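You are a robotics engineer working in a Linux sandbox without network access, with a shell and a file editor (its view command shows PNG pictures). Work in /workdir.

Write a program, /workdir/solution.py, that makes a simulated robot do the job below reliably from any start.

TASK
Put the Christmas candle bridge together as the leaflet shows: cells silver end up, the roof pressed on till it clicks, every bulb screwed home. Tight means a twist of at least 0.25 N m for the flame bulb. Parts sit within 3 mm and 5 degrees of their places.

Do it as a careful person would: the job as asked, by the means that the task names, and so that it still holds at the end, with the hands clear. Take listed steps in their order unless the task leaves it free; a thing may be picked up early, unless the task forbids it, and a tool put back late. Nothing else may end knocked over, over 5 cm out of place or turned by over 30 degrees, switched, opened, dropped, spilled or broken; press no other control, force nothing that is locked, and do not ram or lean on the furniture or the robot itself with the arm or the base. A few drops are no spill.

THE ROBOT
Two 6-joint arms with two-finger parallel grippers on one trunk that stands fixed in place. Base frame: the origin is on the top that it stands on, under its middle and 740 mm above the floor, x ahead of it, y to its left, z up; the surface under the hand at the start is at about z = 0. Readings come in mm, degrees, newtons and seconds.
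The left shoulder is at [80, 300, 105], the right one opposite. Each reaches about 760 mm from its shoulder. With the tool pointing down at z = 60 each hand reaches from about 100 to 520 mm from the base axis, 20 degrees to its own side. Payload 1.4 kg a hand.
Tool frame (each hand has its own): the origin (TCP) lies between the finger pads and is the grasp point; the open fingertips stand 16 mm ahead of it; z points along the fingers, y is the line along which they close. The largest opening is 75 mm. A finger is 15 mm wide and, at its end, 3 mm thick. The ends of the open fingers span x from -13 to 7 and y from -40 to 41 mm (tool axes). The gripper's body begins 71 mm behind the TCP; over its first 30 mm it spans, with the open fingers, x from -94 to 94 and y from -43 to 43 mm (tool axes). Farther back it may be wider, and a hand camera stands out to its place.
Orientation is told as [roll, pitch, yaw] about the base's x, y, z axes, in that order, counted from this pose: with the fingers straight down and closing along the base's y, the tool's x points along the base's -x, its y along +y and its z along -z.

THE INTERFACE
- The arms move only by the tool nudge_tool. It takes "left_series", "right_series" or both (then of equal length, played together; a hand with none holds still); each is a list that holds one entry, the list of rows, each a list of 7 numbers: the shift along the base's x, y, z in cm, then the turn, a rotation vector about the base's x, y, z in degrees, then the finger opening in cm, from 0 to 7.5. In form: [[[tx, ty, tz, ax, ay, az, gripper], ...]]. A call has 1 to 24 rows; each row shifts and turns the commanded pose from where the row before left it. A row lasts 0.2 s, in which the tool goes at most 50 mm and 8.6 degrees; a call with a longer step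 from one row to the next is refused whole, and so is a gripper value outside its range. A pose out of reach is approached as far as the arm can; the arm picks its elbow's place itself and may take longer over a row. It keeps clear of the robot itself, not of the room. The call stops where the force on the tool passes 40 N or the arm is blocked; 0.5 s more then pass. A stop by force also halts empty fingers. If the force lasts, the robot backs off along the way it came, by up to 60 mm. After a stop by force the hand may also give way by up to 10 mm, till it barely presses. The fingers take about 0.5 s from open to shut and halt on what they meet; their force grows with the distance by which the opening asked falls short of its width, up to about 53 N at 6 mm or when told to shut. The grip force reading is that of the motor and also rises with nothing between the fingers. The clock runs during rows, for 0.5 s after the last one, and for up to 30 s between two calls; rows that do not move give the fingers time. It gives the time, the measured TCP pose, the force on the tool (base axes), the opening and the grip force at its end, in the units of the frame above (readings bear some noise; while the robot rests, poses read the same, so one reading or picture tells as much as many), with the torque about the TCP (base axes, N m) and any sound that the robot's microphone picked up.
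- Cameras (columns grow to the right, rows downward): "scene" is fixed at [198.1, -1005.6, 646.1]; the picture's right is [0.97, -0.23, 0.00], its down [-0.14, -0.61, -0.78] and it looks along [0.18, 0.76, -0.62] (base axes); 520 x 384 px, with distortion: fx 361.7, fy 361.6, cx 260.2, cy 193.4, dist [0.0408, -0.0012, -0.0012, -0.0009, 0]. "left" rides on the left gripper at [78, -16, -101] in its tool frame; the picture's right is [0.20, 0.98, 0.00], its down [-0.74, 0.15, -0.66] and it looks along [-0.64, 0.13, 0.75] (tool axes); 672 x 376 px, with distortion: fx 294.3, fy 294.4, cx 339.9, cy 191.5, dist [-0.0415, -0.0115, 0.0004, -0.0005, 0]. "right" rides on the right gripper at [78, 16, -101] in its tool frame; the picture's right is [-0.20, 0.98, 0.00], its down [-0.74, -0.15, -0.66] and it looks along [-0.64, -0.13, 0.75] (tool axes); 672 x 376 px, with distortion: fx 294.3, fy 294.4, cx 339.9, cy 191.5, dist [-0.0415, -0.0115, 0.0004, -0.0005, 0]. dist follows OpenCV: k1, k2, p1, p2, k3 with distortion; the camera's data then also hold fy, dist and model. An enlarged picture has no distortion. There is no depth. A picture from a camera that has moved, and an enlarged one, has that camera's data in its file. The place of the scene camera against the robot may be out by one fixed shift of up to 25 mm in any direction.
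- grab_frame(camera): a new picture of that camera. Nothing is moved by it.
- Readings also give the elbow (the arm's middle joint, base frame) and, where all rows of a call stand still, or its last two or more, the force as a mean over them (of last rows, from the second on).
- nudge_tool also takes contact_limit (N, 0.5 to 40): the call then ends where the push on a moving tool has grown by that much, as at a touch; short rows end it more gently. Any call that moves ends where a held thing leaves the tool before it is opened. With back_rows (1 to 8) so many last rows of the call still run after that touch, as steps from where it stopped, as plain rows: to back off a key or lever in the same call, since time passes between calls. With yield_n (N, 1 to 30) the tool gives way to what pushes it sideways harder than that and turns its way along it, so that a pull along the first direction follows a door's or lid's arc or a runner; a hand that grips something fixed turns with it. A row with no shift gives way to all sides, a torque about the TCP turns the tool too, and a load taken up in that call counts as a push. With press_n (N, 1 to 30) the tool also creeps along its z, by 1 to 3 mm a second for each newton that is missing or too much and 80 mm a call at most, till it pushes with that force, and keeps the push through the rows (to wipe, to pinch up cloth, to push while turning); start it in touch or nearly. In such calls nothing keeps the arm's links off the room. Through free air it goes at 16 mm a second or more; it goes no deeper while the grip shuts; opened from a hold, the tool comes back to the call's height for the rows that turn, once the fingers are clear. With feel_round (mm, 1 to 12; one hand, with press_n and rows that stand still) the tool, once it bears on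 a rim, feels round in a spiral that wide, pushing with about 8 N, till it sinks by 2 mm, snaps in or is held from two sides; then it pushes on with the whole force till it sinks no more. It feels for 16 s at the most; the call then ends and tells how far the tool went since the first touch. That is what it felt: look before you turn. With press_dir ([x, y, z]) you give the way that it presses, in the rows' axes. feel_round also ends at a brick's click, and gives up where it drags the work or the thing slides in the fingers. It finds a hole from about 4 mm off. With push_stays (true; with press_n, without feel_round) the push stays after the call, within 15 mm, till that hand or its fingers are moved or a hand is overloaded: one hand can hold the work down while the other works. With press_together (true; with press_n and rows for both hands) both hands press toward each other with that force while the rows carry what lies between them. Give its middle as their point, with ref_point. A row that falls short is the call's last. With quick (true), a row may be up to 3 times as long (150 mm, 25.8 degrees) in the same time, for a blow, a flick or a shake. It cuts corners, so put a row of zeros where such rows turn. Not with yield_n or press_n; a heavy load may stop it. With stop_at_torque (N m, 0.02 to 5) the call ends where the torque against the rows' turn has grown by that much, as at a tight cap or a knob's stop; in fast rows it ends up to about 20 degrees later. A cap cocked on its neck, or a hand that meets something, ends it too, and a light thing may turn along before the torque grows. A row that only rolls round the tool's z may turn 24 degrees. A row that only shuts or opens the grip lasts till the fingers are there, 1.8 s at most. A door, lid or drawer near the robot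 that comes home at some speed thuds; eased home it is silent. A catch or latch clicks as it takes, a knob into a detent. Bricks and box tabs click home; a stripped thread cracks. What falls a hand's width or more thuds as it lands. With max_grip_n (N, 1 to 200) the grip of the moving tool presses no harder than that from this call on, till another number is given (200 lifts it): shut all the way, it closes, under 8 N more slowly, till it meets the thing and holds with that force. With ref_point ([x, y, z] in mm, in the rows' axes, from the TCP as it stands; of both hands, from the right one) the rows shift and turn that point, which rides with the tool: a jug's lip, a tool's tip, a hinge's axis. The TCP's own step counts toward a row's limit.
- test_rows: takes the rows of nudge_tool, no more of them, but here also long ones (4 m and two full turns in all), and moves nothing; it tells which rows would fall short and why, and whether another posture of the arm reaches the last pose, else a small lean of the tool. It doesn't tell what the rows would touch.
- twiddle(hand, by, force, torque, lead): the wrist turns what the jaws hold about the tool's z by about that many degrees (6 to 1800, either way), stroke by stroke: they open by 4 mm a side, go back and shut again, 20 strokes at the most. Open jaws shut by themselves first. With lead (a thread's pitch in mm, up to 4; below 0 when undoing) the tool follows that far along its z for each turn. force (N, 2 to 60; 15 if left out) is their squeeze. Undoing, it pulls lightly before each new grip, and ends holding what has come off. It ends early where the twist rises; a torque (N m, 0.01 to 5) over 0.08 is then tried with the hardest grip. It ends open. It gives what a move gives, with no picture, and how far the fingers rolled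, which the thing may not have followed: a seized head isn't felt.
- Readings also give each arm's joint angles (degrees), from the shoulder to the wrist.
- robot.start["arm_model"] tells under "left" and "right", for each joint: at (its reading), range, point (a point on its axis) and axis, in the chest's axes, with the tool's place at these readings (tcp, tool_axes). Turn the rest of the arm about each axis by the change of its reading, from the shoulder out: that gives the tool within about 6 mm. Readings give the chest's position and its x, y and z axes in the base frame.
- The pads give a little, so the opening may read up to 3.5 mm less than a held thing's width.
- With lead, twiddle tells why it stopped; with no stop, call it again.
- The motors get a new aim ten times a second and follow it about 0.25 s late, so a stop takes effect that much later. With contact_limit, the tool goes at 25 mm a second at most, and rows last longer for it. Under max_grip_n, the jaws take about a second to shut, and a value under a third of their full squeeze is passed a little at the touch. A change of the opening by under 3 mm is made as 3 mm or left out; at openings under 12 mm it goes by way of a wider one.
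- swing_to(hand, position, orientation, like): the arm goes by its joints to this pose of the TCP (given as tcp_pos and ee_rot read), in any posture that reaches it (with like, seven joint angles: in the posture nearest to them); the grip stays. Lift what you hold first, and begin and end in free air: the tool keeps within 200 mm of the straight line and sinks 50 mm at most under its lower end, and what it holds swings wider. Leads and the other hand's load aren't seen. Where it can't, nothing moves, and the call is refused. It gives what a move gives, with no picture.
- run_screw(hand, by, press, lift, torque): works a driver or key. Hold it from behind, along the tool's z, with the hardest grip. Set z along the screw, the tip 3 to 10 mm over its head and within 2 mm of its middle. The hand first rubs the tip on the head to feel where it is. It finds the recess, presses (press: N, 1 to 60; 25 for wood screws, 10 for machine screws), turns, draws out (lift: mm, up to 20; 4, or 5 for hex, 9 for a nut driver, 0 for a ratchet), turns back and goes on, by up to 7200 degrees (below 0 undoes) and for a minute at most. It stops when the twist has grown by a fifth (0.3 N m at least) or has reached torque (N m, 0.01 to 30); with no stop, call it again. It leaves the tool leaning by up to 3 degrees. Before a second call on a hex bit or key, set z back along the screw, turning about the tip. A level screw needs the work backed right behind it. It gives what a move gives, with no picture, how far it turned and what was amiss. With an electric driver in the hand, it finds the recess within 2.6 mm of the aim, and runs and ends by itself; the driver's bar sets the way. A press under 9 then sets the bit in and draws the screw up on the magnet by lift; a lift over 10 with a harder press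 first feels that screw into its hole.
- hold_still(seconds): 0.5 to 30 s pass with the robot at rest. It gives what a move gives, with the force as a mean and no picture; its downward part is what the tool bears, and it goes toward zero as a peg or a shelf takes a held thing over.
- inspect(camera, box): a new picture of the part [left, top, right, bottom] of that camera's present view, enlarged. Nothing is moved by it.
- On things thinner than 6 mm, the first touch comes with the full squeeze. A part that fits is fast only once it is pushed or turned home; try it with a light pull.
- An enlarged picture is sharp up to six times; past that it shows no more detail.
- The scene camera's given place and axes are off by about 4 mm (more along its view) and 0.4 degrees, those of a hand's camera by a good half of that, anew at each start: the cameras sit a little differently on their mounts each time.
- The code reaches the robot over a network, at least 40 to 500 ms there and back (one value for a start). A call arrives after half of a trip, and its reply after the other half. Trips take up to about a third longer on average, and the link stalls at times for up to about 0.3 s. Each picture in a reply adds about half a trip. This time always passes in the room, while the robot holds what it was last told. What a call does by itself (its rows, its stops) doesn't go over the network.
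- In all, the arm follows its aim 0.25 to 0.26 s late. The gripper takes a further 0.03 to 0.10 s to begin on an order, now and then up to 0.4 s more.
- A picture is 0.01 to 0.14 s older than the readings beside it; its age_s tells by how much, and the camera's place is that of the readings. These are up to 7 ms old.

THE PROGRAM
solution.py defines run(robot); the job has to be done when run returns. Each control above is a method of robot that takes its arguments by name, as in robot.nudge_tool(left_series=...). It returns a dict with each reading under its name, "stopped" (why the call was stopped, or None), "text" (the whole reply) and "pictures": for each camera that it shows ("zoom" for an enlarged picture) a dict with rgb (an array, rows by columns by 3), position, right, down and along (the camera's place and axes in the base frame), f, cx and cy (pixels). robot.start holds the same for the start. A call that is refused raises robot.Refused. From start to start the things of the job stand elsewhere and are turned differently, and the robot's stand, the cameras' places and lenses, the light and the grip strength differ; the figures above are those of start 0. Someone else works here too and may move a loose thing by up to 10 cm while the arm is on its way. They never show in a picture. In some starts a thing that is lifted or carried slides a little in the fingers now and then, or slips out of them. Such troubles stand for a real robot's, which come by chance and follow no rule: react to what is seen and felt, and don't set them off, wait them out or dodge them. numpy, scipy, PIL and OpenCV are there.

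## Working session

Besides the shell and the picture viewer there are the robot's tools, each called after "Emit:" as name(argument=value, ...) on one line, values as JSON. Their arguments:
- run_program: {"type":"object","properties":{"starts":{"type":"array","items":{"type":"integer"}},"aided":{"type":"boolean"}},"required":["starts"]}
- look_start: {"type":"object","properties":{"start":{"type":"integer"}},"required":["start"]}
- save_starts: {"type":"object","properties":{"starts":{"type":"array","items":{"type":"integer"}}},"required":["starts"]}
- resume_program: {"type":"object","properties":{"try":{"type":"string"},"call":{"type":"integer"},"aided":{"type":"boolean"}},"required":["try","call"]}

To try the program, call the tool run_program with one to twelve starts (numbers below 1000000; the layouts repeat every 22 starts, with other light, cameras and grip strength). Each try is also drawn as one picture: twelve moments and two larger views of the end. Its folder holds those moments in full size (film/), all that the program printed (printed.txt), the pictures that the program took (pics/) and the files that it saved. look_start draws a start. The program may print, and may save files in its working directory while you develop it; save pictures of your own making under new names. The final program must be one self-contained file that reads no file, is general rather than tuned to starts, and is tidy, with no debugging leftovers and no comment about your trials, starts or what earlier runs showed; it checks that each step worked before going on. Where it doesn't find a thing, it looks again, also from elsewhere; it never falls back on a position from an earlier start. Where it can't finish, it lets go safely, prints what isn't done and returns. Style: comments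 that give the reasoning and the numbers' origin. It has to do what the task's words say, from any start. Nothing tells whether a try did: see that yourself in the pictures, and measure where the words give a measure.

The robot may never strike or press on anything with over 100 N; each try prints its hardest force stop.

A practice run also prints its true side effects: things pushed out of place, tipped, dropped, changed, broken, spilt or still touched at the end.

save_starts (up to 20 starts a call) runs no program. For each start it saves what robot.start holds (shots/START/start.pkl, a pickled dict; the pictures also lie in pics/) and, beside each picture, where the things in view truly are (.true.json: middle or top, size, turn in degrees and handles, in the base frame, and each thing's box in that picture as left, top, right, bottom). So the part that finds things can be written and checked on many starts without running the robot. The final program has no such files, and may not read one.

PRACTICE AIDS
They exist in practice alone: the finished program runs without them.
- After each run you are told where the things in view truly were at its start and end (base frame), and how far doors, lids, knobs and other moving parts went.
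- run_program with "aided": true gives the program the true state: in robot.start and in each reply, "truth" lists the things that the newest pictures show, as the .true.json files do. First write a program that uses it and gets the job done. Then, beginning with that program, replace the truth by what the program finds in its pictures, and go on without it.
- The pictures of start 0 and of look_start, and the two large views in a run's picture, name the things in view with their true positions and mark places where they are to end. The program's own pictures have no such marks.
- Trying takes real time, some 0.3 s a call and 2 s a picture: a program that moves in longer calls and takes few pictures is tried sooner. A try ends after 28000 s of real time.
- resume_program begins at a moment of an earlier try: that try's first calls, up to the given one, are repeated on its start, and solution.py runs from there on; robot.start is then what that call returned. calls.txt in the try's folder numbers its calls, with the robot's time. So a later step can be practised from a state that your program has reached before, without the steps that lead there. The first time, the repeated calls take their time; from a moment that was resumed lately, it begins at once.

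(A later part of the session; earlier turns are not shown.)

```bash
cd /workdir && cat src/e_room.py src/f_move.py src/g_scene.py
```

```text
# ---------------------------------------------------------------- keeping clear

def balls_between(a, b, radius, count):
    return np.c_[np.linspace(a, b, count), np.full(count, radius)]


def hand_balls(sign, opening):
    """The gripper as balls (x, y, z, radius) in the tool's axes; small and close at the tips, where room is tight."""
    balls = []
    for z, count in ((14.5, 3), (8, 3), (1, 4), (-6, 5), (-13, 5), (-22, 5), (-33, 4), (-45, 4), (-58, 4)):
        r = np.interp(-z, -FINGER[:, 0], FINGER[:, 4]) / 2
        far = max(-7 - 0.8 * (16 - z), -30) - 1.3 * max(-13 - z, 0)
        for y in (opening / 2 + r, -opening / 2 - r):
            balls.append(balls_between((7 - r, y, z), (far + r, y, z), r, count))
    for x in (-78, -52, -26, -2):
        balls.append(balls_between((x, -30, -85), (x, 30, -85), 15, 4))
    balls.append(balls_between((-44, 0, -112), (-44, 0, -166), 38, 3))
    balls.append(balls_between((5, 6 * sign, -115), (66, 14 * sign, -112), 10, 4))
    balls.append([(84, 16 * sign, -108, 18)])
    return np.vstack(balls)


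def arm_balls(points, axes):
    """Upper arm, forearm and wrist as balls; the forearm leaves the elbow 60 mm to one side."""
    _, shoulder, elbow, wrist, centre, _ = np.moveaxis(points, -2, 0)
    along, across = unit(wrist - elbow), cross(unit(wrist - elbow), axes[..., 2, :])
    bend = elbow + 14.3 * along + 58.3 * across
    spans = ((shoulder, elbow, (0.5, 0.67, 0.83, 1)), (bend, wrist, (0, 0.17, 0.33, 0.5, 0.67, 0.83, 1)), (wrist, centre, (0.5,)),
             (centre, centre + 45 * cross(unit(centre - wrist), axes[..., 3, :]), (1,)))
    X = np.stack([a + s * (b - a) for a, b, shares in spans for s in shares], -2)
    return X, np.array([44.0, 44, 44, 52, 48] + [40] * 8)


class Room:
    """What one arm has to keep clear of: the table's top, and prisms with rounded edges (T, half sizes, radius).

    Its hand also stays above the height `floor`."""

    def __init__(self, arm, prisms, floor=0.0):
        self.arm, self.prisms, self.floor = arm, [], floor
        for T, half, radius in prisms:
            extent = np.abs(T[:3, :3]) @ (half + (radius, radius, 0))
            self.prisms.append((inv(T), half, radius, T[:3, 3] - extent, T[:3, 3] + extent))

    def distances(self, X, radii, far=30.0):
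        """For each set of balls in the stack X, how far it is from each prism, counted up to `far`."""
        sets, radii = len(X), np.tile(radii, len(X))
        X = X.reshape(-1, 3)
        found = np.full((sets, len(self.prisms)), far)
        low, high = X.T - radii - far, X.T + radii + far
        all_low, all_high = low.min(1), high.max(1)
        for k, (M, half, radius, lo, hi) in enumerate(self.prisms):
            if (all_low > hi).any() or (all_high < lo).any():
                continue
            near = np.flatnonzero((low[2] < hi[2]) & (low[0] < hi[0]) & (high[0] > lo[0]) & (low[1] < hi[1]) & (high[1] > lo[1]))
            out = np.abs(apply(M, X[near])) - half
            side, end = np.hypot(np.maximum(out[:, 0], 0), np.maximum(out[:, 1], 0)) - radius, out[:, 2]
            d = np.full(len(X), far)
            d[near] = np.hypot(np.maximum(side, 0), np.maximum(end, 0)) + np.minimum(np.maximum(side, end), 0) - radii[near]
            found[:, k] = d.reshape(sets, -1).min(1)
        return found

    def clearances(self, Q, balls):
        """For each posture, how far the arm and the balls on its tool are from each prism, from itself, and last from the floor.

        What is far from the fingertips is less exactly known and modelled, so it is counted up to 5 mm larger."""
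        eye, points, axes = self.arm.links(Q)
        X = apply(eye @ self.arm.tcp, balls[:, :3])
        radii = balls[:, 3] + np.clip((-balls[:, 2] - 20) / 15, 0, 5)
        links, thick = arm_balls(points, axes)
        own = np.linalg.norm(X[:, ::4, None] - links[:, None, :4], axis=-1) - radii[::4, None] - thick[:4]
        return np.c_[self.distances(np.concatenate([X, links], 1), np.r_[radii, thick]), own.min((1, 2)),
                     (links[..., 2] - thick).min(1), (X[..., 2] - radii).min(1) - self.floor]

    def clearance(self, Q, balls):
        return self.clearances(Q, balls).min(1) if len(Q) else np.zeros(0)


LEVERS = np.array([450.0, 450, 350, 260, 210, 130])  # about how far the hand's outermost part goes for a radian


def length(dq):
    return np.linalg.norm(dq * LEVERS, axis=-1)


def find_route(room, start, goal, balls, rng, margin=14.0):
    """Corners of a free way in joint space, or None. Two trees grow toward each other, then corners are cut."""
    ends = np.array([start, goal])
    tight = room.clearances(ends, balls) - 1  # what is close at either end may be left or neared along a slope

    def free_share(a, b):
        count = int(length(b - a) / 9) + 2
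        Q = np.linspace(a, b, count)
        need = np.minimum((tight + 0.12 * length(Q[:, None] - ends)[..., None]).min(1), margin)
        hit = np.flatnonzero((room.clearances(Q, balls) < need).any(1))
        return 1.0 if len(hit) == 0 else max(hit[0] - 2, 0) / count

    def grow(tree, toward, most):
        k = int(np.argmin(length(np.array([q for q, _ in tree]) - toward)))
        a = tree[k][0]
        b = a + (toward - a) * min(1.0, most / max(length(toward - a), 1e-6))
        share = free_share(a, b)
        if share > 0:
            tree.append((a + share * (b - a), k))
        return share

    def branch(tree):
        k, way = len(tree) - 1, []
        while k is not None:
            way.append(tree[k][0])
            k = tree[k][1]
        return way

    if free_share(start, goal) == 1:
        return [start, goal]
    trees, limits = ([(start, None)], [(goal, None)]), room.arm.limits + np.radians([4, -4])
    for turn in range(700):
        mine, other = trees[turn % 2], trees[1 - turn % 2]
        # Samples lie between the ends, with the arm drawn back and up, and spread wider as the search goes on.
        sample = start + rng.random(6) * (goal - start) - rng.random() * np.radians([0, 30, 10, 0, 0, 0])
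        sample = np.clip(sample + rng.normal(size=6) * (0.15 + turn / 400), *limits.T)
        if grow(mine, sample, 250) > 0 and grow(other, mine[-1][0], 9e3) == 1:
            break
    else:
        return None
    way = branch(trees[0])[::-1] + branch(trees[1])[1:]
    for _ in range(25):
        i, j = np.sort(rng.choice(len(way) - 1, 2))
        a, b = (way[k] + rng.random() * (way[k + 1] - way[k]) for k in (i, j))
        if i < j and free_share(a, b) == 1:
            way = way[:i + 1] + [a, b] + way[j + 1:]
    corners, i = [start], 0
    while i < len(way) - 1:
        i = next(j for j in range(len(way) - 1, i, -1) if j == i + 1 or free_share(way[i], way[j]) == 1)
        corners.append(way[i])
    return corners


# ---------------------------------------------------------------- moving an arm

class Trouble(Exception):
    """A step did not work; the job looks at where things are now and goes on from there."""


class Hand(Arm):
    """An arm that moves. Its angles q are those of the links: the motors' readings with the gears' play taken out."""
    # Both measured by stepping each joint to and fro: a motor stays this far behind its aim, and a link behind its motor.
    STICK = np.radians([0.1, 0.2, 0.05, 0.55, 0.5, 0.5])
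    PLAY = np.radians([0.13, 0.13, 0.13, 0.09, 0.09, 0.1])

    def __init__(self, robot, hand, belief):
        super().__init__(robot.start, hand)
        self.robot, self.belief, self.reply = robot, belief, robot.start
        belief.add(self, np.diag(self.DOUBT ** 2))
        self.aim, self.motors, self.flank = read_pose(robot.start, hand), self.q, np.zeros(6)
        self.opening, self.load, self.parking = 75.0, None, None
        self.first_picture = Picture(robot.start["pictures"][hand])

    def reading(self, name):
        return np.array(self.reply[f"{self.hand}_{name}"], float)

    def lens(self, pic=None, opening=None):
        """A picture told where it was taken from and where the fingers are in it; or a stand-in, to see what one would show."""
        pic = pic or self.first_picture
        pic.T = self.eye()
        own = fingers(self.reading("finger_gap") if opening is None else opening) + CARRIAGE
        pic.covered = pic.grown(pic.paint(pic.blank(), own, self.tool()), 2)
        return pic

    def play(self, q, flank):
        """A link lags the way its motor last went, unless its weight holds it against one flank."""
        return self.PLAY * np.clip(self.terms(q)[3] / 0.15 - flank, -1, 1)

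    def send(self, aims, still=2, **options):
        """Play one row for each aim, then rows at rest. Returns why the arm stopped, or None."""
        steps = [gap(A, B) for A, B in zip([self.aim] + aims, aims)] + [np.zeros(6)] * still
        rows = [[*(s[:3] / 10), *np.degrees(s[3:]), float(self.opening) / 10] for s in steps]
        for i in range(0, len(rows), 24):
            self.reply = self.robot.nudge_tool(**{self.hand + "_series": [rows[i:i + 24]]}, **options)
            stop = self.note(aims[i:i + 24])
            if stop:
                return stop
        return None

    def note(self, aims):
        """Take in the reply to a move. After a stop, or a row that fell short, the next rows count from where the tool is."""
        now = read_pose(self.reply, self.hand)
        motors = self.inverse(now)
        stop = self.reply["stopped"] or ("out of reach" if "out of reach" in self.reply["text"] else None)
        if stop:
            aims, self.aim = [], now
        way = [motors]
        if aims:
            self.aim = aims[-1]
            way = self.inverse(np.array(aims))
            way = way + (motors - way[-1]) * np.linspace(0, 1, len(way) + 1)[1:, None]
        for q in way:
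            self.flank = np.clip(self.flank + (q - self.motors) / self.PLAY, -1, 1)
            self.motors = q
        self.belief.arrive(self, motors + self.play(motors, self.flank))
        return stop

    def aims_for(self, Q, keep_lag=False):
        """The poses to command so that the links pass through Q: each joint is led by what friction and play take."""
        lag = self.inverse(self.aim) - self.motors
        lead = np.clip(lag / self.STICK, -1, 1)
        extra, flank, last, aims = (lag - lead * self.STICK) * keep_lag, self.flank, self.q, []
        for q in Q:
            lead = np.clip(lead + (q - last) / (0.03 * DEG), -1, 1)
            flank = np.clip(flank + (q - last) / (0.03 * DEG), -1, 1)
            aims.append(self.forward(q - self.play(q, flank) + lead * self.STICK + extra))
            last = q
        return aims

    def follow(self, Q, speed=45.0, still=2, keep_lag=False, **options):
        """Go along the postures Q at `speed` mm a row at most, easing in and out of the corners."""
        way = np.vstack([self.q, Q])
        way = way[np.r_[True, length(np.diff(way, axis=0)) > 1e-6]]
        if len(way) < 2:
            return None
        at = np.r_[0, np.cumsum(length(np.diff(way, axis=0)))]
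        heads = unit(np.diff(way, axis=0) * LEVERS)
        corners = at[np.r_[True, (heads[1:] * heads[:-1]).sum(1) < 0.94, True]]
        fine = np.linspace(0, at[-1], int(at[-1] / 4) + 3)
        T = self.forward(np.array([np.interp(fine, at, x) for x in way.T]).T)
        shift = np.linalg.norm(np.diff(T[:, :3, 3], axis=0), axis=1)
        turn = np.linalg.norm(np.diff(T[:, :3, :3], axis=0), axis=(1, 2)) / math.sqrt(2)
        eased = np.sqrt(15 ** 2 + 50 * np.abs(fine[1:, None] - corners).min(1))
        # A row may be 50 mm and 8.6 degrees; the rest is left for the lead against friction.
        rows = np.r_[0, np.cumsum(np.max([shift / min(speed, 42), turn / (6.5 * DEG), np.diff(fine) / eased], 0))]
        marks = np.interp(np.linspace(0, rows[-1], math.ceil(rows[-1]) + 1)[1:], rows, fine)
        aims = self.aims_for(np.array([np.interp(marks, at, x) for x in way.T]).T, keep_lag)
        return self.send(in_short_steps(self.aim, aims), still, **options)

    def line(self, start, goal, step=6.0):
        """The postures along a straight way of the tool, without its beginning."""
        move = gap(start, goal)
        count = math.ceil(max(norm(move[:3]) / step, norm(move[3:]) / (3 * DEG), 1))
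        return self.solve(np.array([moved(start, move * s) for s in np.arange(1, count + 1) / count]))

    def settle(self, goal, within=0.5, point=(0, 0, 0), tries=4):
        """Correct until that point of the tool is where the goal puts it; every move is off by about 0.4 mm anew."""
        for _ in range(tries):
            if norm(apply(goal, point) - apply(self.tool(), point)) < within:
                return True
            if self.follow(self.solve(goal)[None], keep_lag=True):
                break
        return norm(apply(goal, point) - apply(self.tool(), point)) < within

    def set_opening(self, opening, force=200, rows=3):
        self.opening = opening
        self.send([], rows, max_grip_n=force)

    def balls(self, opening=None):
        """The hand and its load as balls in the tool's axes."""
        balls = hand_balls(self.sign, self.reading("finger_gap") if opening is None else opening)
        return balls if self.load is None else np.vstack([balls, self.load.kind.balls_at(self.load.grip)])

    def prisms(self, q):
        """This arm in the posture q, as an obstacle to the other."""
        eye, points, axes = self.links(q)
        links = [(pose(c), np.array([0, 0, 44.0]), 44.0) for c in arm_balls(points, axes)[0]]
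        return links + [(eye @ self.tcp @ T, half, r) for T, half, r in (slab((-94, -62, -200), (100, 62, -50)),
                                                                       slab((-60, -50, -50), (30, 50, 30)))]


def in_short_steps(start, aims):
    """The same aims, with more put between wherever a step would be too long for one row."""
    short = []
    for aim in aims:
        step = gap(start, aim)
        count = int(max(norm(step[:3]) / 49, norm(step[3:]) / (8.4 * DEG))) + 1
        short += [moved(start, step * k / count) for k in range(1, count)] + [aim]
        start = aim
    return short


# ---------------------------------------------------------------- keeping track of what is where

class Scene:
    """The things on the table, kept up to date from the hands' pictures."""
    CELL_SIZE = 6.0  # of the floor map

    def __init__(self, robot):
        self.robot, self.belief = robot, Belief()
        self.hands = [Hand(robot, name, self.belief) for name in HANDS]
        self.gains = {name: balance(data) for name, data in robot.start["pictures"].items()}
        self.things, self.bridge, self.leaflet, self.site = [], None, None, None

    def loose(self, kind):
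        """The things of this kind that wait on the table and were seen often enough to be sure of, best seen first."""
        return sorted((t for t in self.things if t.kind is kind and t.sightings >= 3 and t.place is None and not t.holder),
                      key=lambda t: -t.sightings)

    def placed(self):
        return [t for t in self.things if t.place is not None]

    def where(self, thing):
        if thing.holder:
            return thing.holder.tool() @ thing.grip
        return thing.T if thing.place is None else self.bridge.T @ thing.place

    def forget(self, thing):
        if thing in self.things:
            self.things.remove(thing)
        self.belief.remove(thing)

    def picture(self, hand, data, opening=None):
        return hand.lens(Picture(data, self.gains[hand.hand]), opening)

    def others(self, pic, thing):
        """What may hide part of the thing."""
        eye, found = pic.T[:3, 3], []
        ray = apply(self.where(thing), thing.kind.centre) - eye
        there = [(t.kind, self.where(t)) for t in self.things + [self.leaflet] * bool(self.leaflet) if t is not thing]
        for kind, T in there + [(LINK, pose(X)) for hand in self.hands for X in arm_balls(*hand.links(hand.q)[1:])[0]]:
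            to = apply(T, kind.centre) - eye
            if norm(to - ray * np.clip(to @ ray / (ray @ ray), 0, 1)) < kind.radius + thing.kind.radius:
                found.append((kind.pieces, T))
        return found

    def fit(self, pic, thing, S, begin=None):
        """Fit the thing's edges, searching as far as the covariance S lets its corners stray."""
        T, kind = self.where(thing), thing.kind
        scale = pic.scale(T[:3, 3])
        stray = math.sqrt(np.trace(S[:3, :3]) / 2 + np.trace(S[3:, 3:]) * kind.radius ** 2 / 3) * min(scale, 5.0)
        reach = np.clip(2 + 2 * stray, 3, 16) if begin is None else np.clip(0.13 * kind.radius * min(scale, 5.0), 4, 16)
        reaches = np.geomspace(reach, 2, 2 + int(reach / 4.5)).round().astype(int)
        return fit_edges([(pic, self.others(pic, thing))], kind.pieces, T, S, reaches, begin)

    def colours(self, pic, thing, T):
        """Of the pixels where its body should show at T: the shares in its own colour and in the table's, and their number."""
        mask = cv2.erode(pic.paint(pic.blank(), thing.kind.body, T), np.ones((3, 3), np.uint8))
        v, u = np.nonzero(mask & (pic.covered == 0))
        step = 1 + len(u) // 150
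        v, u = v[::step], u[::step]
        rays, depth = pic.rays(np.c_[u, v]), np.full((2, len(u)), np.inf)
        for pieces, S in [(thing.kind.pieces, T), *self.others(pic, thing)]:
            for s in pieces:
                if isinstance(s, Solid):
                    row = int(S is not T or s not in thing.kind.body)
                    depth[row] = np.minimum(depth[row], s.entry(apply(inv(S), pic.T[:3, 3]), rays @ S[:3, :3]))
        v, u = v[depth[0] < depth[1]], u[depth[0] < depth[1]]
        if len(u) == 0:
            return 0.0, 0.0, 0
        return pic.shades[thing.kind.shade][v, u].mean(), pic.shades["table"][v, u].mean(), len(u) * step

    def track(self, hand, pic, thing, begin=None):
        """Look for a thing where it should be. True if it is there, False if it is not, None if the picture cannot tell."""
        H, S = self.belief.seen_from(hand, thing)
        fit = self.fit(pic, thing, S, begin)
        own, table, count = self.colours(pic, thing, fit.T)
        step = gap(thing.T, fit.T)
        if fit.hits >= 10 and fit.share > 0.55 and own > 0.35 and step @ np.linalg.solve(S, step) < 40:
            self.belief.absorb(H, S, step, fit.info)
            pic.T = hand.eye()
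            thing.sightings, thing.misses = thing.sightings + 1, 0
            self.snap(thing)
            return True
        own, table, count = self.colours(pic, thing, thing.T)
        return False if count > 40 and (table > 0.5 or own < 0.2) else None

    def snap(self, thing):
        """Once a thing's height and tilt are plain, and they are those of a rest, it is taken to rest exactly so."""
        doubt = self.belief.doubt(thing)
        if not 0.3 ** 2 < doubt[2, 2] < 1.6 ** 2 or thing.sightings < 3:
            return
        for rest, _ in thing.kind.rests:
            up = thing.T[:3, :3] @ rest[2, :3]
            centre = apply(thing.T, thing.kind.centre)
            T = turned(thing.T, rotvec(turn_between(up, EZ)), centre)
            drop = T[2, 3] - rest[2, 3]
            if angle(up, EZ) < 5 * DEG and abs(drop) < 2.6:
                self.belief.pin(None, thing, shifted(T, -drop * EZ), spread((300, 300, 0.25), (0.3, 0.3, 60)))

    def add(self, kind, T):
        thing = Thing(kind, T)
        self.belief.add(thing, first_doubt(kind, T))
        self.things.append(thing)
        return thing

    def on_the_table(self, pic, X):
        """Whether a thing could stand at X and be seen there."""
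        eye, p, M = pic.T[:3, 3], apply(inv(self.site), X), inv(self.leaflet.T)
        return ((TABLE[0] < p[:2]).all() and (p[:2] < TABLE[1]).all() and norm(X - eye) < 750 and norm(X[:2]) > 60
                and not any((np.abs(X - hand.base[:3, 3])[:2] < (42, 108)).all() for hand in self.hands)
                and not LEAFLET.pieces[0].hides(apply(M, eye), apply(M, X[None]))[0])

    def explained(self, pic, missed=(), colours=None):
        """The pixels on known things, or on their pieces of these colours."""
        mask = pic.blank()
        for thing in self.things:
            if thing not in missed:
                pic.paint(mask, [s for s in thing.kind.pieces if not colours or s.colour in colours], self.where(thing))
        return pic.grown(mask, 2) > 0

    def discover(self, hand, pic, missed):
        """Find things in the holders' seats, and in the patches of colour that no known thing explains."""
        for thing in [t for t in self.things if t.kind.seats and t not in missed]:
            for kind, at in thing.kind.seats:
                T = thing.T @ pose(at)
                if (not any(norm(self.where(t)[:3, 3] - T[:3, 3]) < 15 for t in self.things if t.kind is kind and t not in missed)
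                        and self.colours(pic, Thing(kind, T), T)[0] > 0.3):
                    self.admit(hand, pic, [(kind, T)], missed)
        paper = pic.paint(pic.blank(), LEAFLET.pieces, self.leaflet.T) > 0
        for shade, kinds, alike in (("wood", HOLDERS, ("wood", "yellow")), ("dark", [ROOF], None), ("green", [CELL], ("green",)),
                                    ("white", [SLEEVE], ("white", "silver", "slate", None)),
                                    ("gold", [DISH, BULB], ("yellow",)), ("warm", [DISH, BULB], ("wood", "yellow"))):
            patches = pic.shades[shade] & ~self.explained(pic, missed, alike) & (pic.covered == 0)
            votes = np.where(patches, 1, np.where(self.explained(pic, missed) | (pic.covered > 0), -0.2, -1)).astype(np.float32)
            _, _, stats, centres = cv2.connectedComponentsWithStats(patches.astype(np.uint8) if shade == "green" else pic.grown(pic.grown(patches & ~paper, -1), 1))
            for (_, _, w, h, area), uv in zip(stats[1:], centres[1:]):
                X = pic.on_level(uv, 15)
                fitting = [k for k in kinds if 0.2 < area / pic.scale(X) ** 2 / k.face < (6 if k in PARTS else 2.2)]
                if fitting and self.on_the_table(pic, X):
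                    matches = [(score, k, T) for k in fitting for T, score in match_outline(pic, k, votes, uv, max(w, h) / 2)]
                    self.admit(hand, pic, [m[1:] for m in sorted(matches, key=lambda m: -m[0])[:3] if m[0] > 0.45], missed)

    def admit(self, hand, pic, matches, missed):
        """Take the match whose edges bear it out best for a new thing; it replaces one that was not found there."""
        things, best, best_score = self.things, None, 0
        self.things = [t for t in things if t not in missed]
        for kind, T in matches:
            if pic.shows(pic.project(apply(T, kind.inside))).mean() > 0.85:
                trial = Thing(kind, T)
                fit = self.fit(pic, trial, first_doubt(kind, T), T)
                own, _, count = self.colours(pic, trial, fit.T)
                pure = own > (0.45 if kind is CELL else 0.62)  # a cell is so slim that its surroundings bleed into it
                score = fit.hits - 0.6 * fit.total
                if fit.hits >= 12 and fit.share > 0.68 and score > best_score and pure and count > 8 and abs(fit.T[2, 3] - T[2, 3]) < 22:
                    best, best_score = (kind, T, fit.T), score
        self.things = things
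        if best:
            kind, T, fitted = best
            for old in [t for t in missed if t in things and t.kind.shade == kind.shade]:
                if norm(apply(old.T, old.kind.centre) - apply(fitted, kind.centre)) < 0.8 * max(kind.radius, old.kind.radius):
                    self.forget(old)
            thing = self.add(kind, T)
            if not self.track(hand, pic, thing, fitted):
                self.forget(thing)

    def track_bridge(self, hand, pic):
        if pic.shows(pic.project(apply(self.bridge.T, STEPS))).sum() < 2 and pic.shades["red"].mean() < 0.04:
            return None
        seen = self.track(hand, pic, self.bridge)
        if not seen and pic.f < 1.2 * HAND_FOCUS:
            T, score = find_bridge(pic)
            if score > 0.5:
                seen = self.track(hand, pic, self.bridge, T)
        return seen

    def study(self, hand, pic):
        """Take in a picture. Returns the things that it shows."""
        seen = [self.bridge] if self.track_bridge(hand, pic) else []
        if self.leaflet is None:
            return seen
        missed = []
        for thing in sorted(self.things, key=lambda t: -t.sightings):
            centre = apply(thing.T, thing.kind.centre)
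            if thing is self.bridge or thing.holder or thing.place is not None or norm(centre - pic.T[:3, 3]) > 750:
                continue
            if not pic.shows(pic.project(apply(thing.T, thing.kind.inside))).any():
                continue
            found = self.track(hand, pic, thing)
            (seen if found else missed).append(thing)
            thing.misses += found is False
        if pic.f < 1.2 * HAND_FOCUS:
            before = set(self.things)
            self.discover(hand, pic, missed)
            seen += [t for t in self.things if t not in before]
        for thing in missed:
            if thing.misses > (thing.sightings > 2):
                self.forget(thing)
        # Where two entries have run together, the smaller or less seen one was the other thing, or a part of it.
        for thing in seen:
            X = apply(thing.T, thing.kind.inside)
            for other in self.things:
                seated = thing.T[2, 2] > 0.9 and any(kind is thing.kind for kind, _ in other.kind.seats)
                size = round(other.kind.radius / thing.kind.radius - 1)
                if other is not thing and not seated and (size, other.sightings) >= (0, thing.sightings * (size == 0)):
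                    Y = apply(inv(self.where(other)), X)
                    if norm(Y[0]) < 2 * other.kind.radius + 60 and (other.kind.pieces[0].distance(Y) < 0).mean() > 0.33:
                        self.forget(thing)
                        break
        return [t for t in seen if t in self.things]

    def find_leaflet(self, pics):
        """Lay the pictures on the table's plane; the leaflet's front edge is where the table gives way to paper."""
        xs, ys = (np.arange(lo, hi, self.CELL_SIZE) for lo, hi in TABLE.T)
        X = apply(self.site, np.stack(np.meshgrid(xs, ys, [0.0], indexing="ij"), -1)[:, :, 0])
        table, paper = np.zeros((2, len(xs), len(ys)))
        for pic in pics:
            uv = pic.project(X)
            ok = pic.shows(uv) & (np.linalg.norm(X - pic.T[:3, 3], axis=-1) < 750)
            u, v = np.round(uv[ok]).astype(int).T
            table[ok] += pic.shades["table"][v, u]
            paper[ok] += pic.shades["white"][v, u]
        votes = np.clip(paper, 0, 1) - np.clip(table, 0, 2)
        best, best_score = None, -9e9
        x, y = np.meshgrid(np.arange(-12, 13) * self.CELL_SIZE, np.arange(-44, 45) * self.CELL_SIZE, indexing="ij")
        for yaw in np.arange(-14, 15, 2) * DEG:
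            ahead, aside = x * math.cos(yaw) + y * math.sin(yaw), np.abs(y * math.cos(yaw) - x * math.sin(yaw))
            stencil = 1.5 * ((0 < ahead) & (ahead < 30) & (aside < 212)) - 0.5 * ((np.abs(ahead) < 30) & (aside < 250))
            _, score, _, (j, i) = cv2.minMaxLoc(cv2.filter2D(votes, -1, stencil, borderType=cv2.BORDER_CONSTANT))
            if score > best_score:
                best, best_score = self.site @ on_table(xs[i], ys[j], yaw), score
        self.leaflet = Thing(LEAFLET, best)
        self.floor_map = table, paper, best_score


def first_doubt(kind, T):
    """How far a match may be off. Parts may stand on something or lean against it; round ones need no roll."""
    if kind not in PARTS:
        return spread((60, 60, 0.05), (0.02, 0.02, 10))
    tilt = 3 if T[2, 2] > 0.9 else 14
    return spread((40, 40, 7 if kind is SLEEVE else 4), 0) + spread(0, (tilt, tilt, 10 if kind is ROOF else 0.01), T[:3, :3])


def find_bridge(pic):
    """The bridge's pose from one picture alone, and its score."""
    red = pic.shades["red"]
    # Bare table speaks against the bridge; anything else may be an arm in front of it.
    votes = np.where(red, 1, np.where(pic.shades["table"], -1, -0.3)).astype(np.float32) * (pic.covered == 0)
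    _, _, stats, centres = cv2.connectedComponentsWithStats(pic.grown(red, 1))
    found = [(None, 0.0)]
    for k in 1 + np.argsort(-stats[1:, cv2.CC_STAT_AREA])[:2]:
        X = pic.on_level(centres[k], 30)
        if norm(X[:2]) < 900 and stats[k, cv2.CC_STAT_AREA] > 0.12 * BRIDGE.face * pic.scale(X) ** 2:
            found += match_outline(pic, BRIDGE, votes, centres[k], 60 * pic.scale(X))
    return max(found, key=lambda f: f[1])
```

```bash
cd /workdir && cat src/h_crew.py src/i_plan.py src/j_hand.py
```

```text
# ---------------------------------------------------------------- moving about and looking round

def clarity(rays):
    """How well a thing shows at the end of each ray, up to 1: near, and at a slant, since from above a cell is just a dot."""
    distance = np.linalg.norm(rays, axis=-1)
    slant = np.linalg.norm(rays[..., :2], axis=-1) / distance
    return (distance < 680) * np.minimum((380 / distance) ** 2, 1) * np.clip(slant / 0.55, 0.4, 1)


class Crew(Scene):
    """Both arms at the table: one works while the other keeps out of the way."""
    CRUISE = 75.0  # between two jobs a hand stays above this height: a sleeve on a peg reaches to 74 mm

    def __init__(self, robot):
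        super().__init__(robot)
        self.rng, self.album, self.parked = np.random.default_rng(0), [], set()
        self.grid = self.wants = None
        self.perches = {hand: self.lookouts(hand) for hand in self.hands}

    def room(self, hand, without=(), floor=0.0, now=False):
        """The obstacles for one arm, with the other arm where it is parked, or where it is `now`."""
        fixed = [rod(58, (-12, 0, 0), (-12, 0, 115)), rod(30, (22, 0, 60), (-175, 0, 600))]  # the mast between the arms
        for arm in self.hands:
            foot = arm.base[:3, 3] * (1, 1, 0)
            fixed += [rod(50, foot, foot + 140 * EZ), slab(foot - (40, 106, 0), foot + (40, 106, 22))]
            if arm is not hand and (now or arm.parking is not None):
                fixed += arm.prisms(arm.q if now else arm.parking)
        behind = [slab((TABLE[1, 0], -1500, 0), (900, 1500, 1500))]
        if self.leaflet is None:
            behind.append(slab((120, -690, 0), (900, 250, 300)))  # wherever behind the bridge it may stand
        fixed += [(self.site @ T, half, r) for T, half, r in behind]
        for thing in self.things + [self.leaflet] * bool(self.leaflet):
            if thing not in without and not thing.holder:
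                fixed += [(self.where(thing) @ T, half, r) for T, half, r in thing.kind.prisms]
        return Room(hand, fixed, floor)

    def go(self, hand, q, floor=CRUISE, still=3, speed=45.0):
        """Bring an arm to the posture q by a free way."""
        way = find_route(self.room(hand, floor=floor, now=True), hand.q, q, hand.balls(), self.rng)
        if way is None and floor > 0:
            way = find_route(self.room(hand, now=True), hand.q, q, hand.balls(), self.rng)
        if way is None:
            raise Trouble("no free way")
        self.parked.discard(hand)
        stop = hand.follow(np.array(way[1:]), speed, still)
        if stop:
            raise Trouble(f"the {hand.hand} arm was stopped on its way: {stop}")

    def find_parking(self, hand):
        """A raised posture that is turned outward as far as there is room, with the elbow over the arm's own foot."""
        Q = np.radians([(turn, back, 80 - back, 80, 90, 0) for back in (0, -15, -30) for turn in (-75, -95, -55, -115, -35, -135)])
        hand.parking = Q[np.argmax(np.minimum(self.room(hand).clearance(Q, hand.balls(75)), 22))]

    def park(self, hand):
        if hand not in self.parked:
            self.go(hand, hand.parking, still=0)
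            self.parked.add(hand)

    def use(self, hand):
        for other in self.hands:
            if other is not hand:
                self.park(other)

    def look(self, hand):
        """Take a picture and learn from it. Returns the things seen."""
        data = self.robot.grab_frame(camera=hand.hand)["pictures"][hand.hand]
        pic = self.picture(hand, data)
        seen = self.study(hand, pic)
        if self.leaflet is None:
            self.album.append((hand, [h.q for h in self.hands], hand.reading("finger_gap"), data))
        else:
            self.tick_off(pic)
        return seen

    def enlarged(self, hand, X, size):
        """A picture of what lies within `size` mm of the points X."""
        whole = hand.lens()
        uv = whole.project(np.atleast_2d(X))
        half = np.ptp(uv, axis=0) / 2 + size * whole.scale(np.atleast_2d(X)[0])
        half = np.clip(max(half[0] / whole.w, half[1] / whole.h), 0.09, 0.41) * np.array([whole.w, whole.h])
        middle = np.clip((uv.min(0) + uv.max(0)) / 2, half + 1, (whole.w, whole.h) - half - 1)
        box = [int(a) for a in (*(middle - half), *(middle + half))]
        return self.picture(hand, self.robot.inspect(camera=hand.hand, box=box)["pictures"]["zoom"])

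    def measure_fingers(self, hand):
        """Find the fingertips in the first pictures: the camera sits some 2 mm differently on its mount each time."""
        views = []
        for *_, data in [entry for entry in self.album if entry[0] is hand]:
            pic = Picture(data, self.gains[hand.hand])
            pic.T = pose()
            pic.covered[int(pic.c[1] + 0.34 * pic.f):] = 1  # farther back the fingers' shape is only roughly modelled
            views.append((pic, []))
        fit = fit_edges(views, fingers(hand.reading("finger_gap")), hand.tcp, spread(2, 0.15), (12, 8, 5, 3, 2))
        if fit.share > 0.5:
            hand.tcp = fit.T

    def table_points(self):
        """Points spread over the part of the table that an arm can reach."""
        grid = np.stack(np.meshgrid(*(np.arange(lo + 15, hi, 30.0) for lo, hi in TABLE.T), [10.0]), -1).reshape(-1, 3)
        X = apply(self.site, grid)
        keep = np.min([np.linalg.norm(X - hand.foot, axis=1) for hand in self.hands], 0) < 760
        if self.leaflet:
            keep &= LEAFLET.pieces[0].distance(apply(inv(self.leaflet.T), X)) > 0
        return X[keep]

    def lookouts(self, hand):
        """Postures, but for the first joint, in which the camera looks down from 270 to 480 mm; few of all postures do."""
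        Q = np.radians(self.rng.uniform((0, -45, 45, 35, 40, -112), (0, 40, 130, 84, 140, 112), (25000, 6)))
        eye = hand.forward(Q) @ hand.camera
        return Q[(eye[:, 2, 2] < -0.72) & (eye[:, 2, 3] > 270) & (eye[:, 2, 3] < 480)]

    def best_view(self, hand, X, wants, floor, with_bridge=False):
        """The posture that shows most of the wanted points X at little travel: it, its worth, and how well each point shows."""
        Q = self.rng.choice(self.perches[hand], 900)
        Q[:, 0] = np.radians(self.rng.uniform(-115, 85, len(Q)))
        eye, lens = hand.eye(Q), hand.lens()
        keep = (eye @ hand.tcp)[:, 2, 3] > floor + 35

        def showing(eyes, points):
            C = apply(inv(eyes), points)
            return lens.shows(lens.pixels(C), 25) * clarity(points - eyes[:, None, :3, 3])

        if with_bridge:
            keep &= (showing(eye, apply(self.bridge.T, STEPS)) > 0).sum(1) >= 4
        Q, shown = Q[keep][:300], showing(eye[keep][:300], X)
        worth = shown @ wants / (1 + length(Q - hand.q) / 1500) * (length(Q - hand.q) > 60)
        room, order = self.room(hand, floor=floor), np.argsort(-worth)
        for some in (order[i:i + 30] for i in range(0, len(order), 30)):
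            for k in some[room.clearance(Q[some], hand.balls()) > 25]:
                return Q[k], worth[k], shown[k]
        return None, 0.0, None

    def tick_off(self, pic):
        """Lower the wish to look again at the points of the table that this picture shows bare or explained."""
        uv = pic.project(self.grid)
        ok = pic.shows(uv, 10)
        u, v = np.round(uv[ok]).astype(int).T
        odd = pic.grown(pic.grown(~(pic.shades["table"] | self.explained(pic)), -1), 10)
        self.wants[ok] *= 1 - clarity(self.grid[ok] - pic.T[:3, 3]) * np.where(odd[v, u], 0.15, 0.9)

    def search(self, done, near=None, most=40):
        """Look over the table from ever new places, first round the point `near`, until done() holds."""
        if near is not None:
            self.wants = 0.02 + (np.linalg.norm(self.grid - near, axis=1) < 150)
        for _ in range(most):
            if done():
                break
            # A thing that was seen only once or twice counts for as much as a hand's breadth of unseen table.
            unsure = [apply(t.T, t.kind.centre) for t in self.things if t.sightings < 3]
            X, wants = np.vstack([self.grid, *unsure]), np.r_[self.wants, np.full(len(unsure), 12 * self.wants.max())]
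            views = {hand: self.best_view(hand, X, wants, 130) for hand in self.hands}
            hand = max(views, key=lambda h: views[h][1] * (0.5 if h in self.parked else 1))
            q, _, shown = views[hand]
            if q is not None:
                self.use(hand)
                self.go(hand, q, 110)
                self.look(hand)
                self.wants *= 1 - 0.3 * shown[:len(self.grid)]
        return done()

    def rise(self):
        """Lift both hands blindly. They start at the top of what they reach with the fingers down, so they also lean outward."""
        for hand in self.hands:
            T, outward = hand.aim, rot(EZ * hand.sign * hand.q[0])
            hand.send([turned(shifted(T, 12 * k * EZ), outward @ EY * -3.2 * k * DEG, T[:3, 3] + 12 * k * EZ) for k in range(1, 11)], 0)

    def spot_bridge(self):
        """Look from high up until the bridge is found. These postures are drawn back and turned inward, so nothing is near."""
        for hand in self.hands[::-1]:
            home = hand.q
            for turn in (22, 45, 0):
                hand.follow(np.radians([[max(turn, hand.q[0] / DEG * (turn == 0)), -15, 92, 84, 62, 90]]), still=3)
                data = self.robot.grab_frame(camera=hand.hand)["pictures"][hand.hand]
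                self.gains[hand.hand] = balance(data)
                pic = self.picture(hand, data)
                T, score = find_bridge(pic)
                if score > 0.33:
                    self.bridge = self.add(BRIDGE, T)
                    if self.track(hand, pic, self.bridge, T):
                        self.site = self.bridge.T
                        return
                    self.forget(self.bridge)
            hand.follow(home[None], still=0)
        raise Trouble("the bridge is nowhere to be seen")

    def survey(self):
        """Calibrate both arms on the bridge, then find everything else."""
        self.rise()
        self.spot_bridge()
        for hand in self.hands:
            self.find_parking(hand)
        X = self.table_points()
        # The leaflet stands behind the bridge; its front edge has to be seen before anything goes lower.
        wants = 1.0 + 3 * (np.abs(apply(inv(self.site), X)[:, 0] - 100) < 70)
        for hand in self.hands[::-1]:
            self.use(hand)
            for k in range(7):
                q, _, shown = self.best_view(hand, X, wants, 215, with_bridge=k < 5)
                if q is not None:
                    self.go(hand, q, 190)
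                    self.look(hand)
                    wants *= 1 - 0.6 * shown
                if k == 1:
                    self.measure_fingers(hand)
                    hand.set_opening(0, rows=1)  # shut fingers hide less
            self.site = self.bridge.T
        self.review()
        self.search(lambda: all(len(self.loose(kind)) >= kind.count for kind in PARTS))

    def review(self):
        """Go through the first pictures again, now that it is known where they were taken from."""
        now = {hand: hand.q for hand in self.hands}

        def pictures():
            for hand, postures, opening, data in self.album:
                for arm, q in zip(self.hands, postures):
                    self.belief.arrive(arm, q)
                yield hand, self.picture(hand, data, opening)

        self.find_leaflet(pic for _, pic in pictures())
        self.grid = self.table_points()
        self.wants = np.ones(len(self.grid))
        for hand, pic in pictures():
            self.study(hand, pic)
            self.tick_off(pic)
        for hand, q in now.items():
            self.belief.arrive(hand, q)


# ---------------------------------------------------------------- choosing how to take a part, and where to bring it

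class Hold:
    """The ways to take a kind of part across one width, as poses of the tool in the part's axes.

    Each row brings a point of the pads to the part's axis, `height` above its foot; each column is that row on the part
    turned so that it looks the same. `liked` is the lean against the axis at which the hand's camera sees both the
    part's foot and where it goes; a hold without one only serves to move the part on the table."""

    def __init__(self, width, height, rows, force, liked=None, turns=36, cost=0.0):
        self.width, self.point, self.force, self.liked, self.cost = width, height * EZ, force, liked, cost
        self.grips = np.array([pose(self.point, R) @ pose(-np.array(pad, float)) for R, pad in rows])
        self.turns = pose(R=rot(np.outer(np.arange(turns) * 2 * math.pi / turns, EZ)))

    def tools(self, T, grips=None):
        """The tool's poses for the part at T, or at each of a stack of poses."""
        return T[..., None, None, :, :] @ self.turns @ (self.grips if grips is None else grips)[:, None]

    def awkwardness(self, grips):
        if self.liked is None:
            return np.full(len(grips), np.inf)
        return np.minimum(((np.arctan2(-grips[:, 2, 0], -grips[:, 2, 2]) / DEG - self.liked) / 25) ** 2, 5)


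def from_above(pad, side=0.0):
    return [(tool_axes(side * DEG, lean * DEG), pad) for lean in np.arange(-30, 51, 5.0)]


def round_about(radius):
    """Rows at all leans, each as deep as lets the fingertip's corners stay 2.5 mm above the table that the part lies on."""
    rows = []
    for lean in np.arange(-140, 141, 5.0):
        lying_lean = abs(abs(lean) - 90) * DEG * (abs(lean) >= 40)
        beyond = (radius - 2.5 - 6 * math.sin(lying_lean)) / math.cos(lying_lean)
        rows.append((tool_axes(0.0, lean * DEG), (0.5, 0, 16 - max(beyond, 3))))
    return rows


END_TO_END = [(rot(EX * side * math.pi / 2) @ rot(EZ * askew * DEG), (x, 0, 12)) for side in (-1, 1)
              for x, askew in ((-3.5, 0), (0, 0), (4, 0), (0, -8), (0, 8))]
HOLDS = {CELL: [Hold(14, 43, round_about(7), 25, 15), Hold(50, 25, END_TO_END, 10, turns=72, cost=3)],
         ROOF: [Hold(42.4, 16, from_above((0, 0, 8), 90), 30, 0, turns=2), Hold(68.4, 19, from_above((0, 0, 8)), 30, 15, turns=2, cost=3)],
         DISH: [Hold(41.3, 8.5, from_above((1, 0, 12.5)), 20, 20)],
         SLEEVE: [Hold(21.6, 45, round_about(10.8), 15, 35), Hold(61.5, 31, END_TO_END, 10, turns=72, cost=3)],
         BULB: [Hold(20.6, 24, round_about(10.3), 20, 60), Hold(54, 27, END_TO_END, 8, turns=72, cost=3)]}
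RISE = 35.0  # the hand comes straight down from this high, and leaves so


class Goal:
    """A part's place in the bridge's axes; `depth` is how far it slides onto or into its seat."""

    def __init__(self, name, kind, at, depth):
        self.name, self.kind, self.place, self.depth = name, kind, pose(at), depth
        self.rise = max(depth + 10, RISE)


# In the leaflet's order; the low posts come before the high ones, so that the hand never reaches past a taller candle.
GOALS = ([Goal(f"cell {k + 1}", CELL, hole - 33 * EZ, 33) for k, hole in enumerate(CELL_HOLES)]
         + [Goal("the roof", ROOF, COTTAGE + EAVES * EZ, 24)]
         + [Goal(f"{kind.name} {k + 1}", kind, STEPS[k] + z * EZ, depth)
            for kind, z, depth in ((DISH, 0, POST), (SLEEVE, 3, POST - 3), (BULB, POST - 9, 9)) for k in (0, 4, 1, 3, 2)])


class Planner(Crew):
    """Weighs holds and ways by one cost: 0 is easy, about 10 is barely possible."""
    DETOUR = 3.0  # what it costs to put a part down and take it again

    def effort(self, hand, tools, rise, opening, room=None):
        """The cost of bringing the tool straight down to each of these poses, from joints near their ends and from tight spots."""
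        cost = np.full(tools.shape[:-2], np.inf)
        slant = np.abs(tools[..., 2, 1])
        which = np.nonzero((slant < 0.36) & (tools[..., 2, 2] < 0.3))
        Q = hand.solve(shifted(tools[which], np.linspace(0, rise, 3)[:, None, None] * EZ))
        leeway = hand.leeway(Q).min(0) / DEG
        ok = leeway > 2.5
        which, Q = tuple(i[ok] for i in which), Q[:, ok]
        cost[which] = (np.maximum(14 - leeway[ok], 0) / 6) ** 2 + (slant[which] / 0.12) ** 2
        if ok.any():
            checked = Q if room else Q[:1]
            clear = (room or Room(hand, [])).clearances(checked.reshape(-1, 6), hand_balls(hand.sign, opening))
            clear = clear.reshape(len(checked), ok.sum(), -1).min(0)
            tight = np.maximum(np.r_[np.full(clear.shape[1] - 1, 9.0), 3.0] - clear, 0)
            cost[which] += np.where(clear.min(1) > 0.8, ((tight / 4.5) ** 2).sum(1), np.inf)
        return cost

    def fitting(self, hand, hold, goal, grips=None):
        """The cost of fitting the part with each hold, and the tool's poses at the end of it."""
        grips = hold.grips if grips is None else grips
        tools = hold.tools(self.bridge.T @ goal.place, grips)
        return self.effort(hand, tools, goal.rise, hold.width + 8, self.room(hand)) + hold.awkwardness(grips)[:, None], tools

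    def poses_of(self, thing, hold, skew=0.0):
        """The poses that a loose part may be taken to have, with its x axis down if it lies.

        With a skew, they are turned on the table: closing fingers turn a light part until it lies along them."""
        T, kind = thing.T, thing.kind
        if kind is not ROOF and T[2, 2] < 0.995:
            T = T @ pose(R=rot(EZ * math.atan2(-T[2, 1], -T[2, 0])))
        T = shifted(T, -min(apply(T, kind.pieces[0].corners)[:, 2].min(), 0) * EZ)
        poses = [T]
        if kind is SLEEVE and T[2, 2] < 0.5:
            poses.append(turned(T, T[:3, 0] * math.pi, apply(T, kind.centre)))
        if skew:
            poses = [turned(T, EZ * skew * side, apply(T, hold.point)) for T in poses for side in (-1, 1)
                     if hold.liked is not None and (kind is ROOF or T[2, 2] < 0.5)]
        return np.array(poses).reshape(-1, 4, 4)

    def blockers(self, thing):
        """The loose parts that lie on this one or lean over it."""
        balls = thing.kind.balls_at(thing.T)
        X = balls[:, :3] + np.array([10, 20, 35])[:, None, None] * EZ
        middle = apply(thing.T, thing.kind.centre)
        return [t for kind in PARTS for t in self.loose(kind) if t is not thing and apply(t.T, kind.centre)[2] > middle[2] + 3
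                and Room(None, [(t.T @ T, half, r) for T, half, r in kind.prisms]).distances(X, balls[:, 3]).min() < -2.5]

    def free_poses(self, kind, without, count=90):
        """Ways for a part to rest on bare table, 55 mm from everything else."""
        X = self.grid[np.min([np.linalg.norm(self.grid - hand.foot, axis=1) for hand in self.hands], 0) < 480]
        X = X[(np.abs(apply(inv(self.site), X)[:, :2] - TABLE.mean(0)) < np.ptp(TABLE, axis=0) / 2 - 70).all(1)]
        free = self.room(self.hands[0], without).distances(X[:, None], np.zeros(1), 90).min(1)
        X, free = X[free > 45], free[free > 45]
        # Where both arms reach, a part can change hands; such spots are few, so they are drawn more often.
        odds = (free / 90) ** 2 * (1 + 12 * (np.max([np.linalg.norm(X - hand.foot, axis=1) for hand in self.hands], 0) < 520))
        poses = []
        for x, y, _ in self.rng.choice(X, count, p=odds / odds.sum()):
            rest = kind.rests[self.rng.integers(len(kind.rests))][0]
            poses.append(on_table(x, y, self.rng.uniform(0, 2 * math.pi)) @ shifted(rest, -apply(rest, kind.centre) * (1, 1, 0)))
        return np.array(poses)

    def way_stations(self, goal, without, keep=10):
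        """Free poses on the table from which the goal can be served at once, and what that costs."""
        poses = self.free_poses(goal.kind, without)
        fittings = [(hand, hold, self.fitting(hand, hold, goal)[0].min(1) + hold.cost) for hand in self.hands for hold in HOLDS[goal.kind]]

        def onward(poses, checked):
            costs = [np.full(len(poses), np.inf)]
            for hand, hold, fitting in fittings:
                rows = fitting < fitting.min() + 4
                if rows.any():
                    tools = hold.tools(poses, hold.grips[rows])[:, :, ::1 + 2 * (goal.kind is DISH)]
                    effort = self.effort(hand, tools, RISE, hold.width + 12, self.room(hand, without) if checked else None)
                    costs.append((effort.min(2) + fitting[rows]).min(1))
            return np.min(costs, 0)

        rough = onward(poses, False)
        poses = poses[rough < min(rough.min() + 3, 30)][:3 * keep]
        return poses, onward(poses, True)

    def laying(self, hand, hold, stations, without, grips=None):
        """The cost of going on by way of each station with each hold, and the tool's poses there."""
        poses, onward = stations
        tools = hold.tools(poses, grips)
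        effort = self.effort(hand, tools, RISE, hold.width + 10, self.room(hand, without))
        return effort + onward[:, None, None] + self.DETOUR, tools

    def takings(self, things, afterwards, skew=0.0):
        """The best way to take one of the things: (cost, hand, thing, hold, the part's pose and the tool's in the thing's axes).

        afterwards(hand, hold, rows) gives the cost of going on with each of these rows of the hold."""
        best = (np.inf,)
        for hand in self.hands:
            for hold in HOLDS[things[0].kind]:
                found = []
                for thing in things:
                    poses = self.poses_of(thing, hold, skew)
                    tools = hold.tools(poses)
                    opening = min(hold.width + 12 + 25 * skew, 75)
                    found.append((thing, poses, tools, self.effort(hand, tools, RISE, opening, self.room(hand, [thing]))))
                rows = np.any([np.isfinite(effort).any((0, 2)) for *_, effort in found], 0)
                later = np.full(len(rows), np.inf)
                if rows.any():
                    later[rows] = afterwards(hand, hold, rows)
                for thing, poses, tools, effort in found:
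                    cost = effort + later[:, None] + hold.cost + (skew / (12 * DEG)) ** 2 + 0.3 * (hand in self.parked) + 1.5 * thing.failures
                    if cost.size and cost.min() < best[0]:
                        k = np.unravel_index(cost.argmin(), cost.shape)
                        best = (cost[k], hand, thing, hold, inv(thing.T) @ poses[k[0]], inv(thing.T) @ tools[k])
        return best

    def choose(self, things, goal):
        """The best way to take one of the things for this goal, at once or by way of the table."""
        best = self.takings(things, lambda hand, hold, rows: self.fitting(hand, hold, goal, hold.grips[rows])[0].min(1))
        stations = None
        for skew in np.radians([0, 12, 22, 32]):
            if best[0] < self.DETOUR + 2 + (skew / (12 * DEG)) ** 2:
                break
            stations = stations or self.way_stations(goal, [])
            other = self.takings(things, lambda hand, hold, rows: self.laying(hand, hold, stations, [], hold.grips[rows])[0]
                                 .min((0, 2), initial=np.inf), skew)
            best = min(best, other, key=lambda plan: plan[0])
        return best, stations


# ---------------------------------------------------------------- taking a part and putting it down

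def in_axes(cov, R):
    """The covariance of a pose, told in axes in which its present axes are R."""
    B = np.kron(np.eye(2), R)
    return B @ cov @ B.T


class Handler(Planner):

    def straight(self, hand, goal, speed=30.0, **options):
        """Move the tool along a straight line. Returns why it stopped short, or None."""
        Q = hand.line(hand.tool(), goal)
        if hand.leeway(Q).min() < 0.5 * DEG:
            raise Trouble("the way is out of reach")
        self.parked.discard(hand)
        return hand.follow(Q, speed, keep_lag=True, **options)

    def peer(self, hand, thing):
        """Look closely at a loose thing. True if it is there."""
        pic = self.enlarged(hand, apply(thing.T, thing.kind.centre), thing.kind.radius + 6)
        return bool(self.track(hand, pic, thing))

    def watch(self, hand, pic):
        """Fit the part in the hand. True if the picture bears it out."""
        thing, tool = hand.load, hand.tool()
        S = in_axes(thing.grip_doubt, tool[:3, :3])
        fit = self.fit(pic, thing, S)
        if fit.hits < 12 or fit.share < 0.55:
            return False
        thing.grip = inv(tool) @ fit.T
        thing.grip_doubt = in_axes(np.linalg.inv(np.linalg.inv(S) + fit.info), tool[:3, :3].T)
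        return True

    def take(self, hand, thing, hold, part, tool):
        """Pick a thing up; `part` and `tool` are the poses, in its axes, that it and the tool have once the fingers are shut."""
        self.use(hand)
        skew = math.asin(min(abs((inv(tool)[:3, :3] @ (EY if thing.kind is ROOF else EZ))[1]), 1)) * (hold.liked is not None)
        hand.set_opening(min(hold.width + 12 + 25 * min(skew, math.pi / 2 - skew), 75), rows=1)
        self.go(hand, hand.solve(shifted(thing.T @ tool, RISE * EZ)))
        before = thing.T
        if thing not in self.look(hand) or norm(gap(before, thing.T)[:3]) > 8:
            raise Trouble(f"the {thing.kind.name} is not where it was")
        self.peer(hand, thing)
        if self.straight(hand, thing.T @ tool):
            raise Trouble("the fingers met something")
        self.peer(hand, thing)
        hand.settle(thing.T @ tool, 1.0)
        hand.set_opening(0, hold.force)
        grip = inv(hand.tool()) @ thing.T @ part
        # The pads bring the part to their middle and turn it until it lies along them.
        point = apply(grip, hold.point)
        if hold.liked is not None:
            line = grip[:3, :3] @ (inv(part) @ tool)[:3, 1] if thing.kind is ROOF else EY - grip[:3, 2] * grip[1, 2]
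            grip = turned(grip, rotvec(turn_between(unit(line), EY)), point)
        self.belief.remove(thing)
        thing.holder, thing.hold, thing.grip, hand.load = hand, hold, shifted(grip, -point[1] * EY), thing
        thing.grip_doubt = self.sliding(thing, 1.2, 3)
        self.straight(hand, shifted(hand.tool(), RISE * EZ))

    def sliding(self, thing, shift, turn):
        """The covariance of a held part's pose after it has slid and turned between the pads by about so much."""
        arm = -thing.grip[:3, :3] @ thing.hold.point
        turns = np.array([EX * 0.3, EY, EZ * 0.3]) * turn * DEG
        if thing.kind is not ROOF:
            turns = turns - np.outer(turns @ thing.grip[:3, 2], thing.grip[:3, 2])
        steps = np.vstack([np.c_[np.diag([shift, 0.4 * shift, shift]), np.zeros((3, 3))], np.c_[cross(turns, arm), turns]])
        return steps.T @ steps + spread(0.01, 0.01)
```

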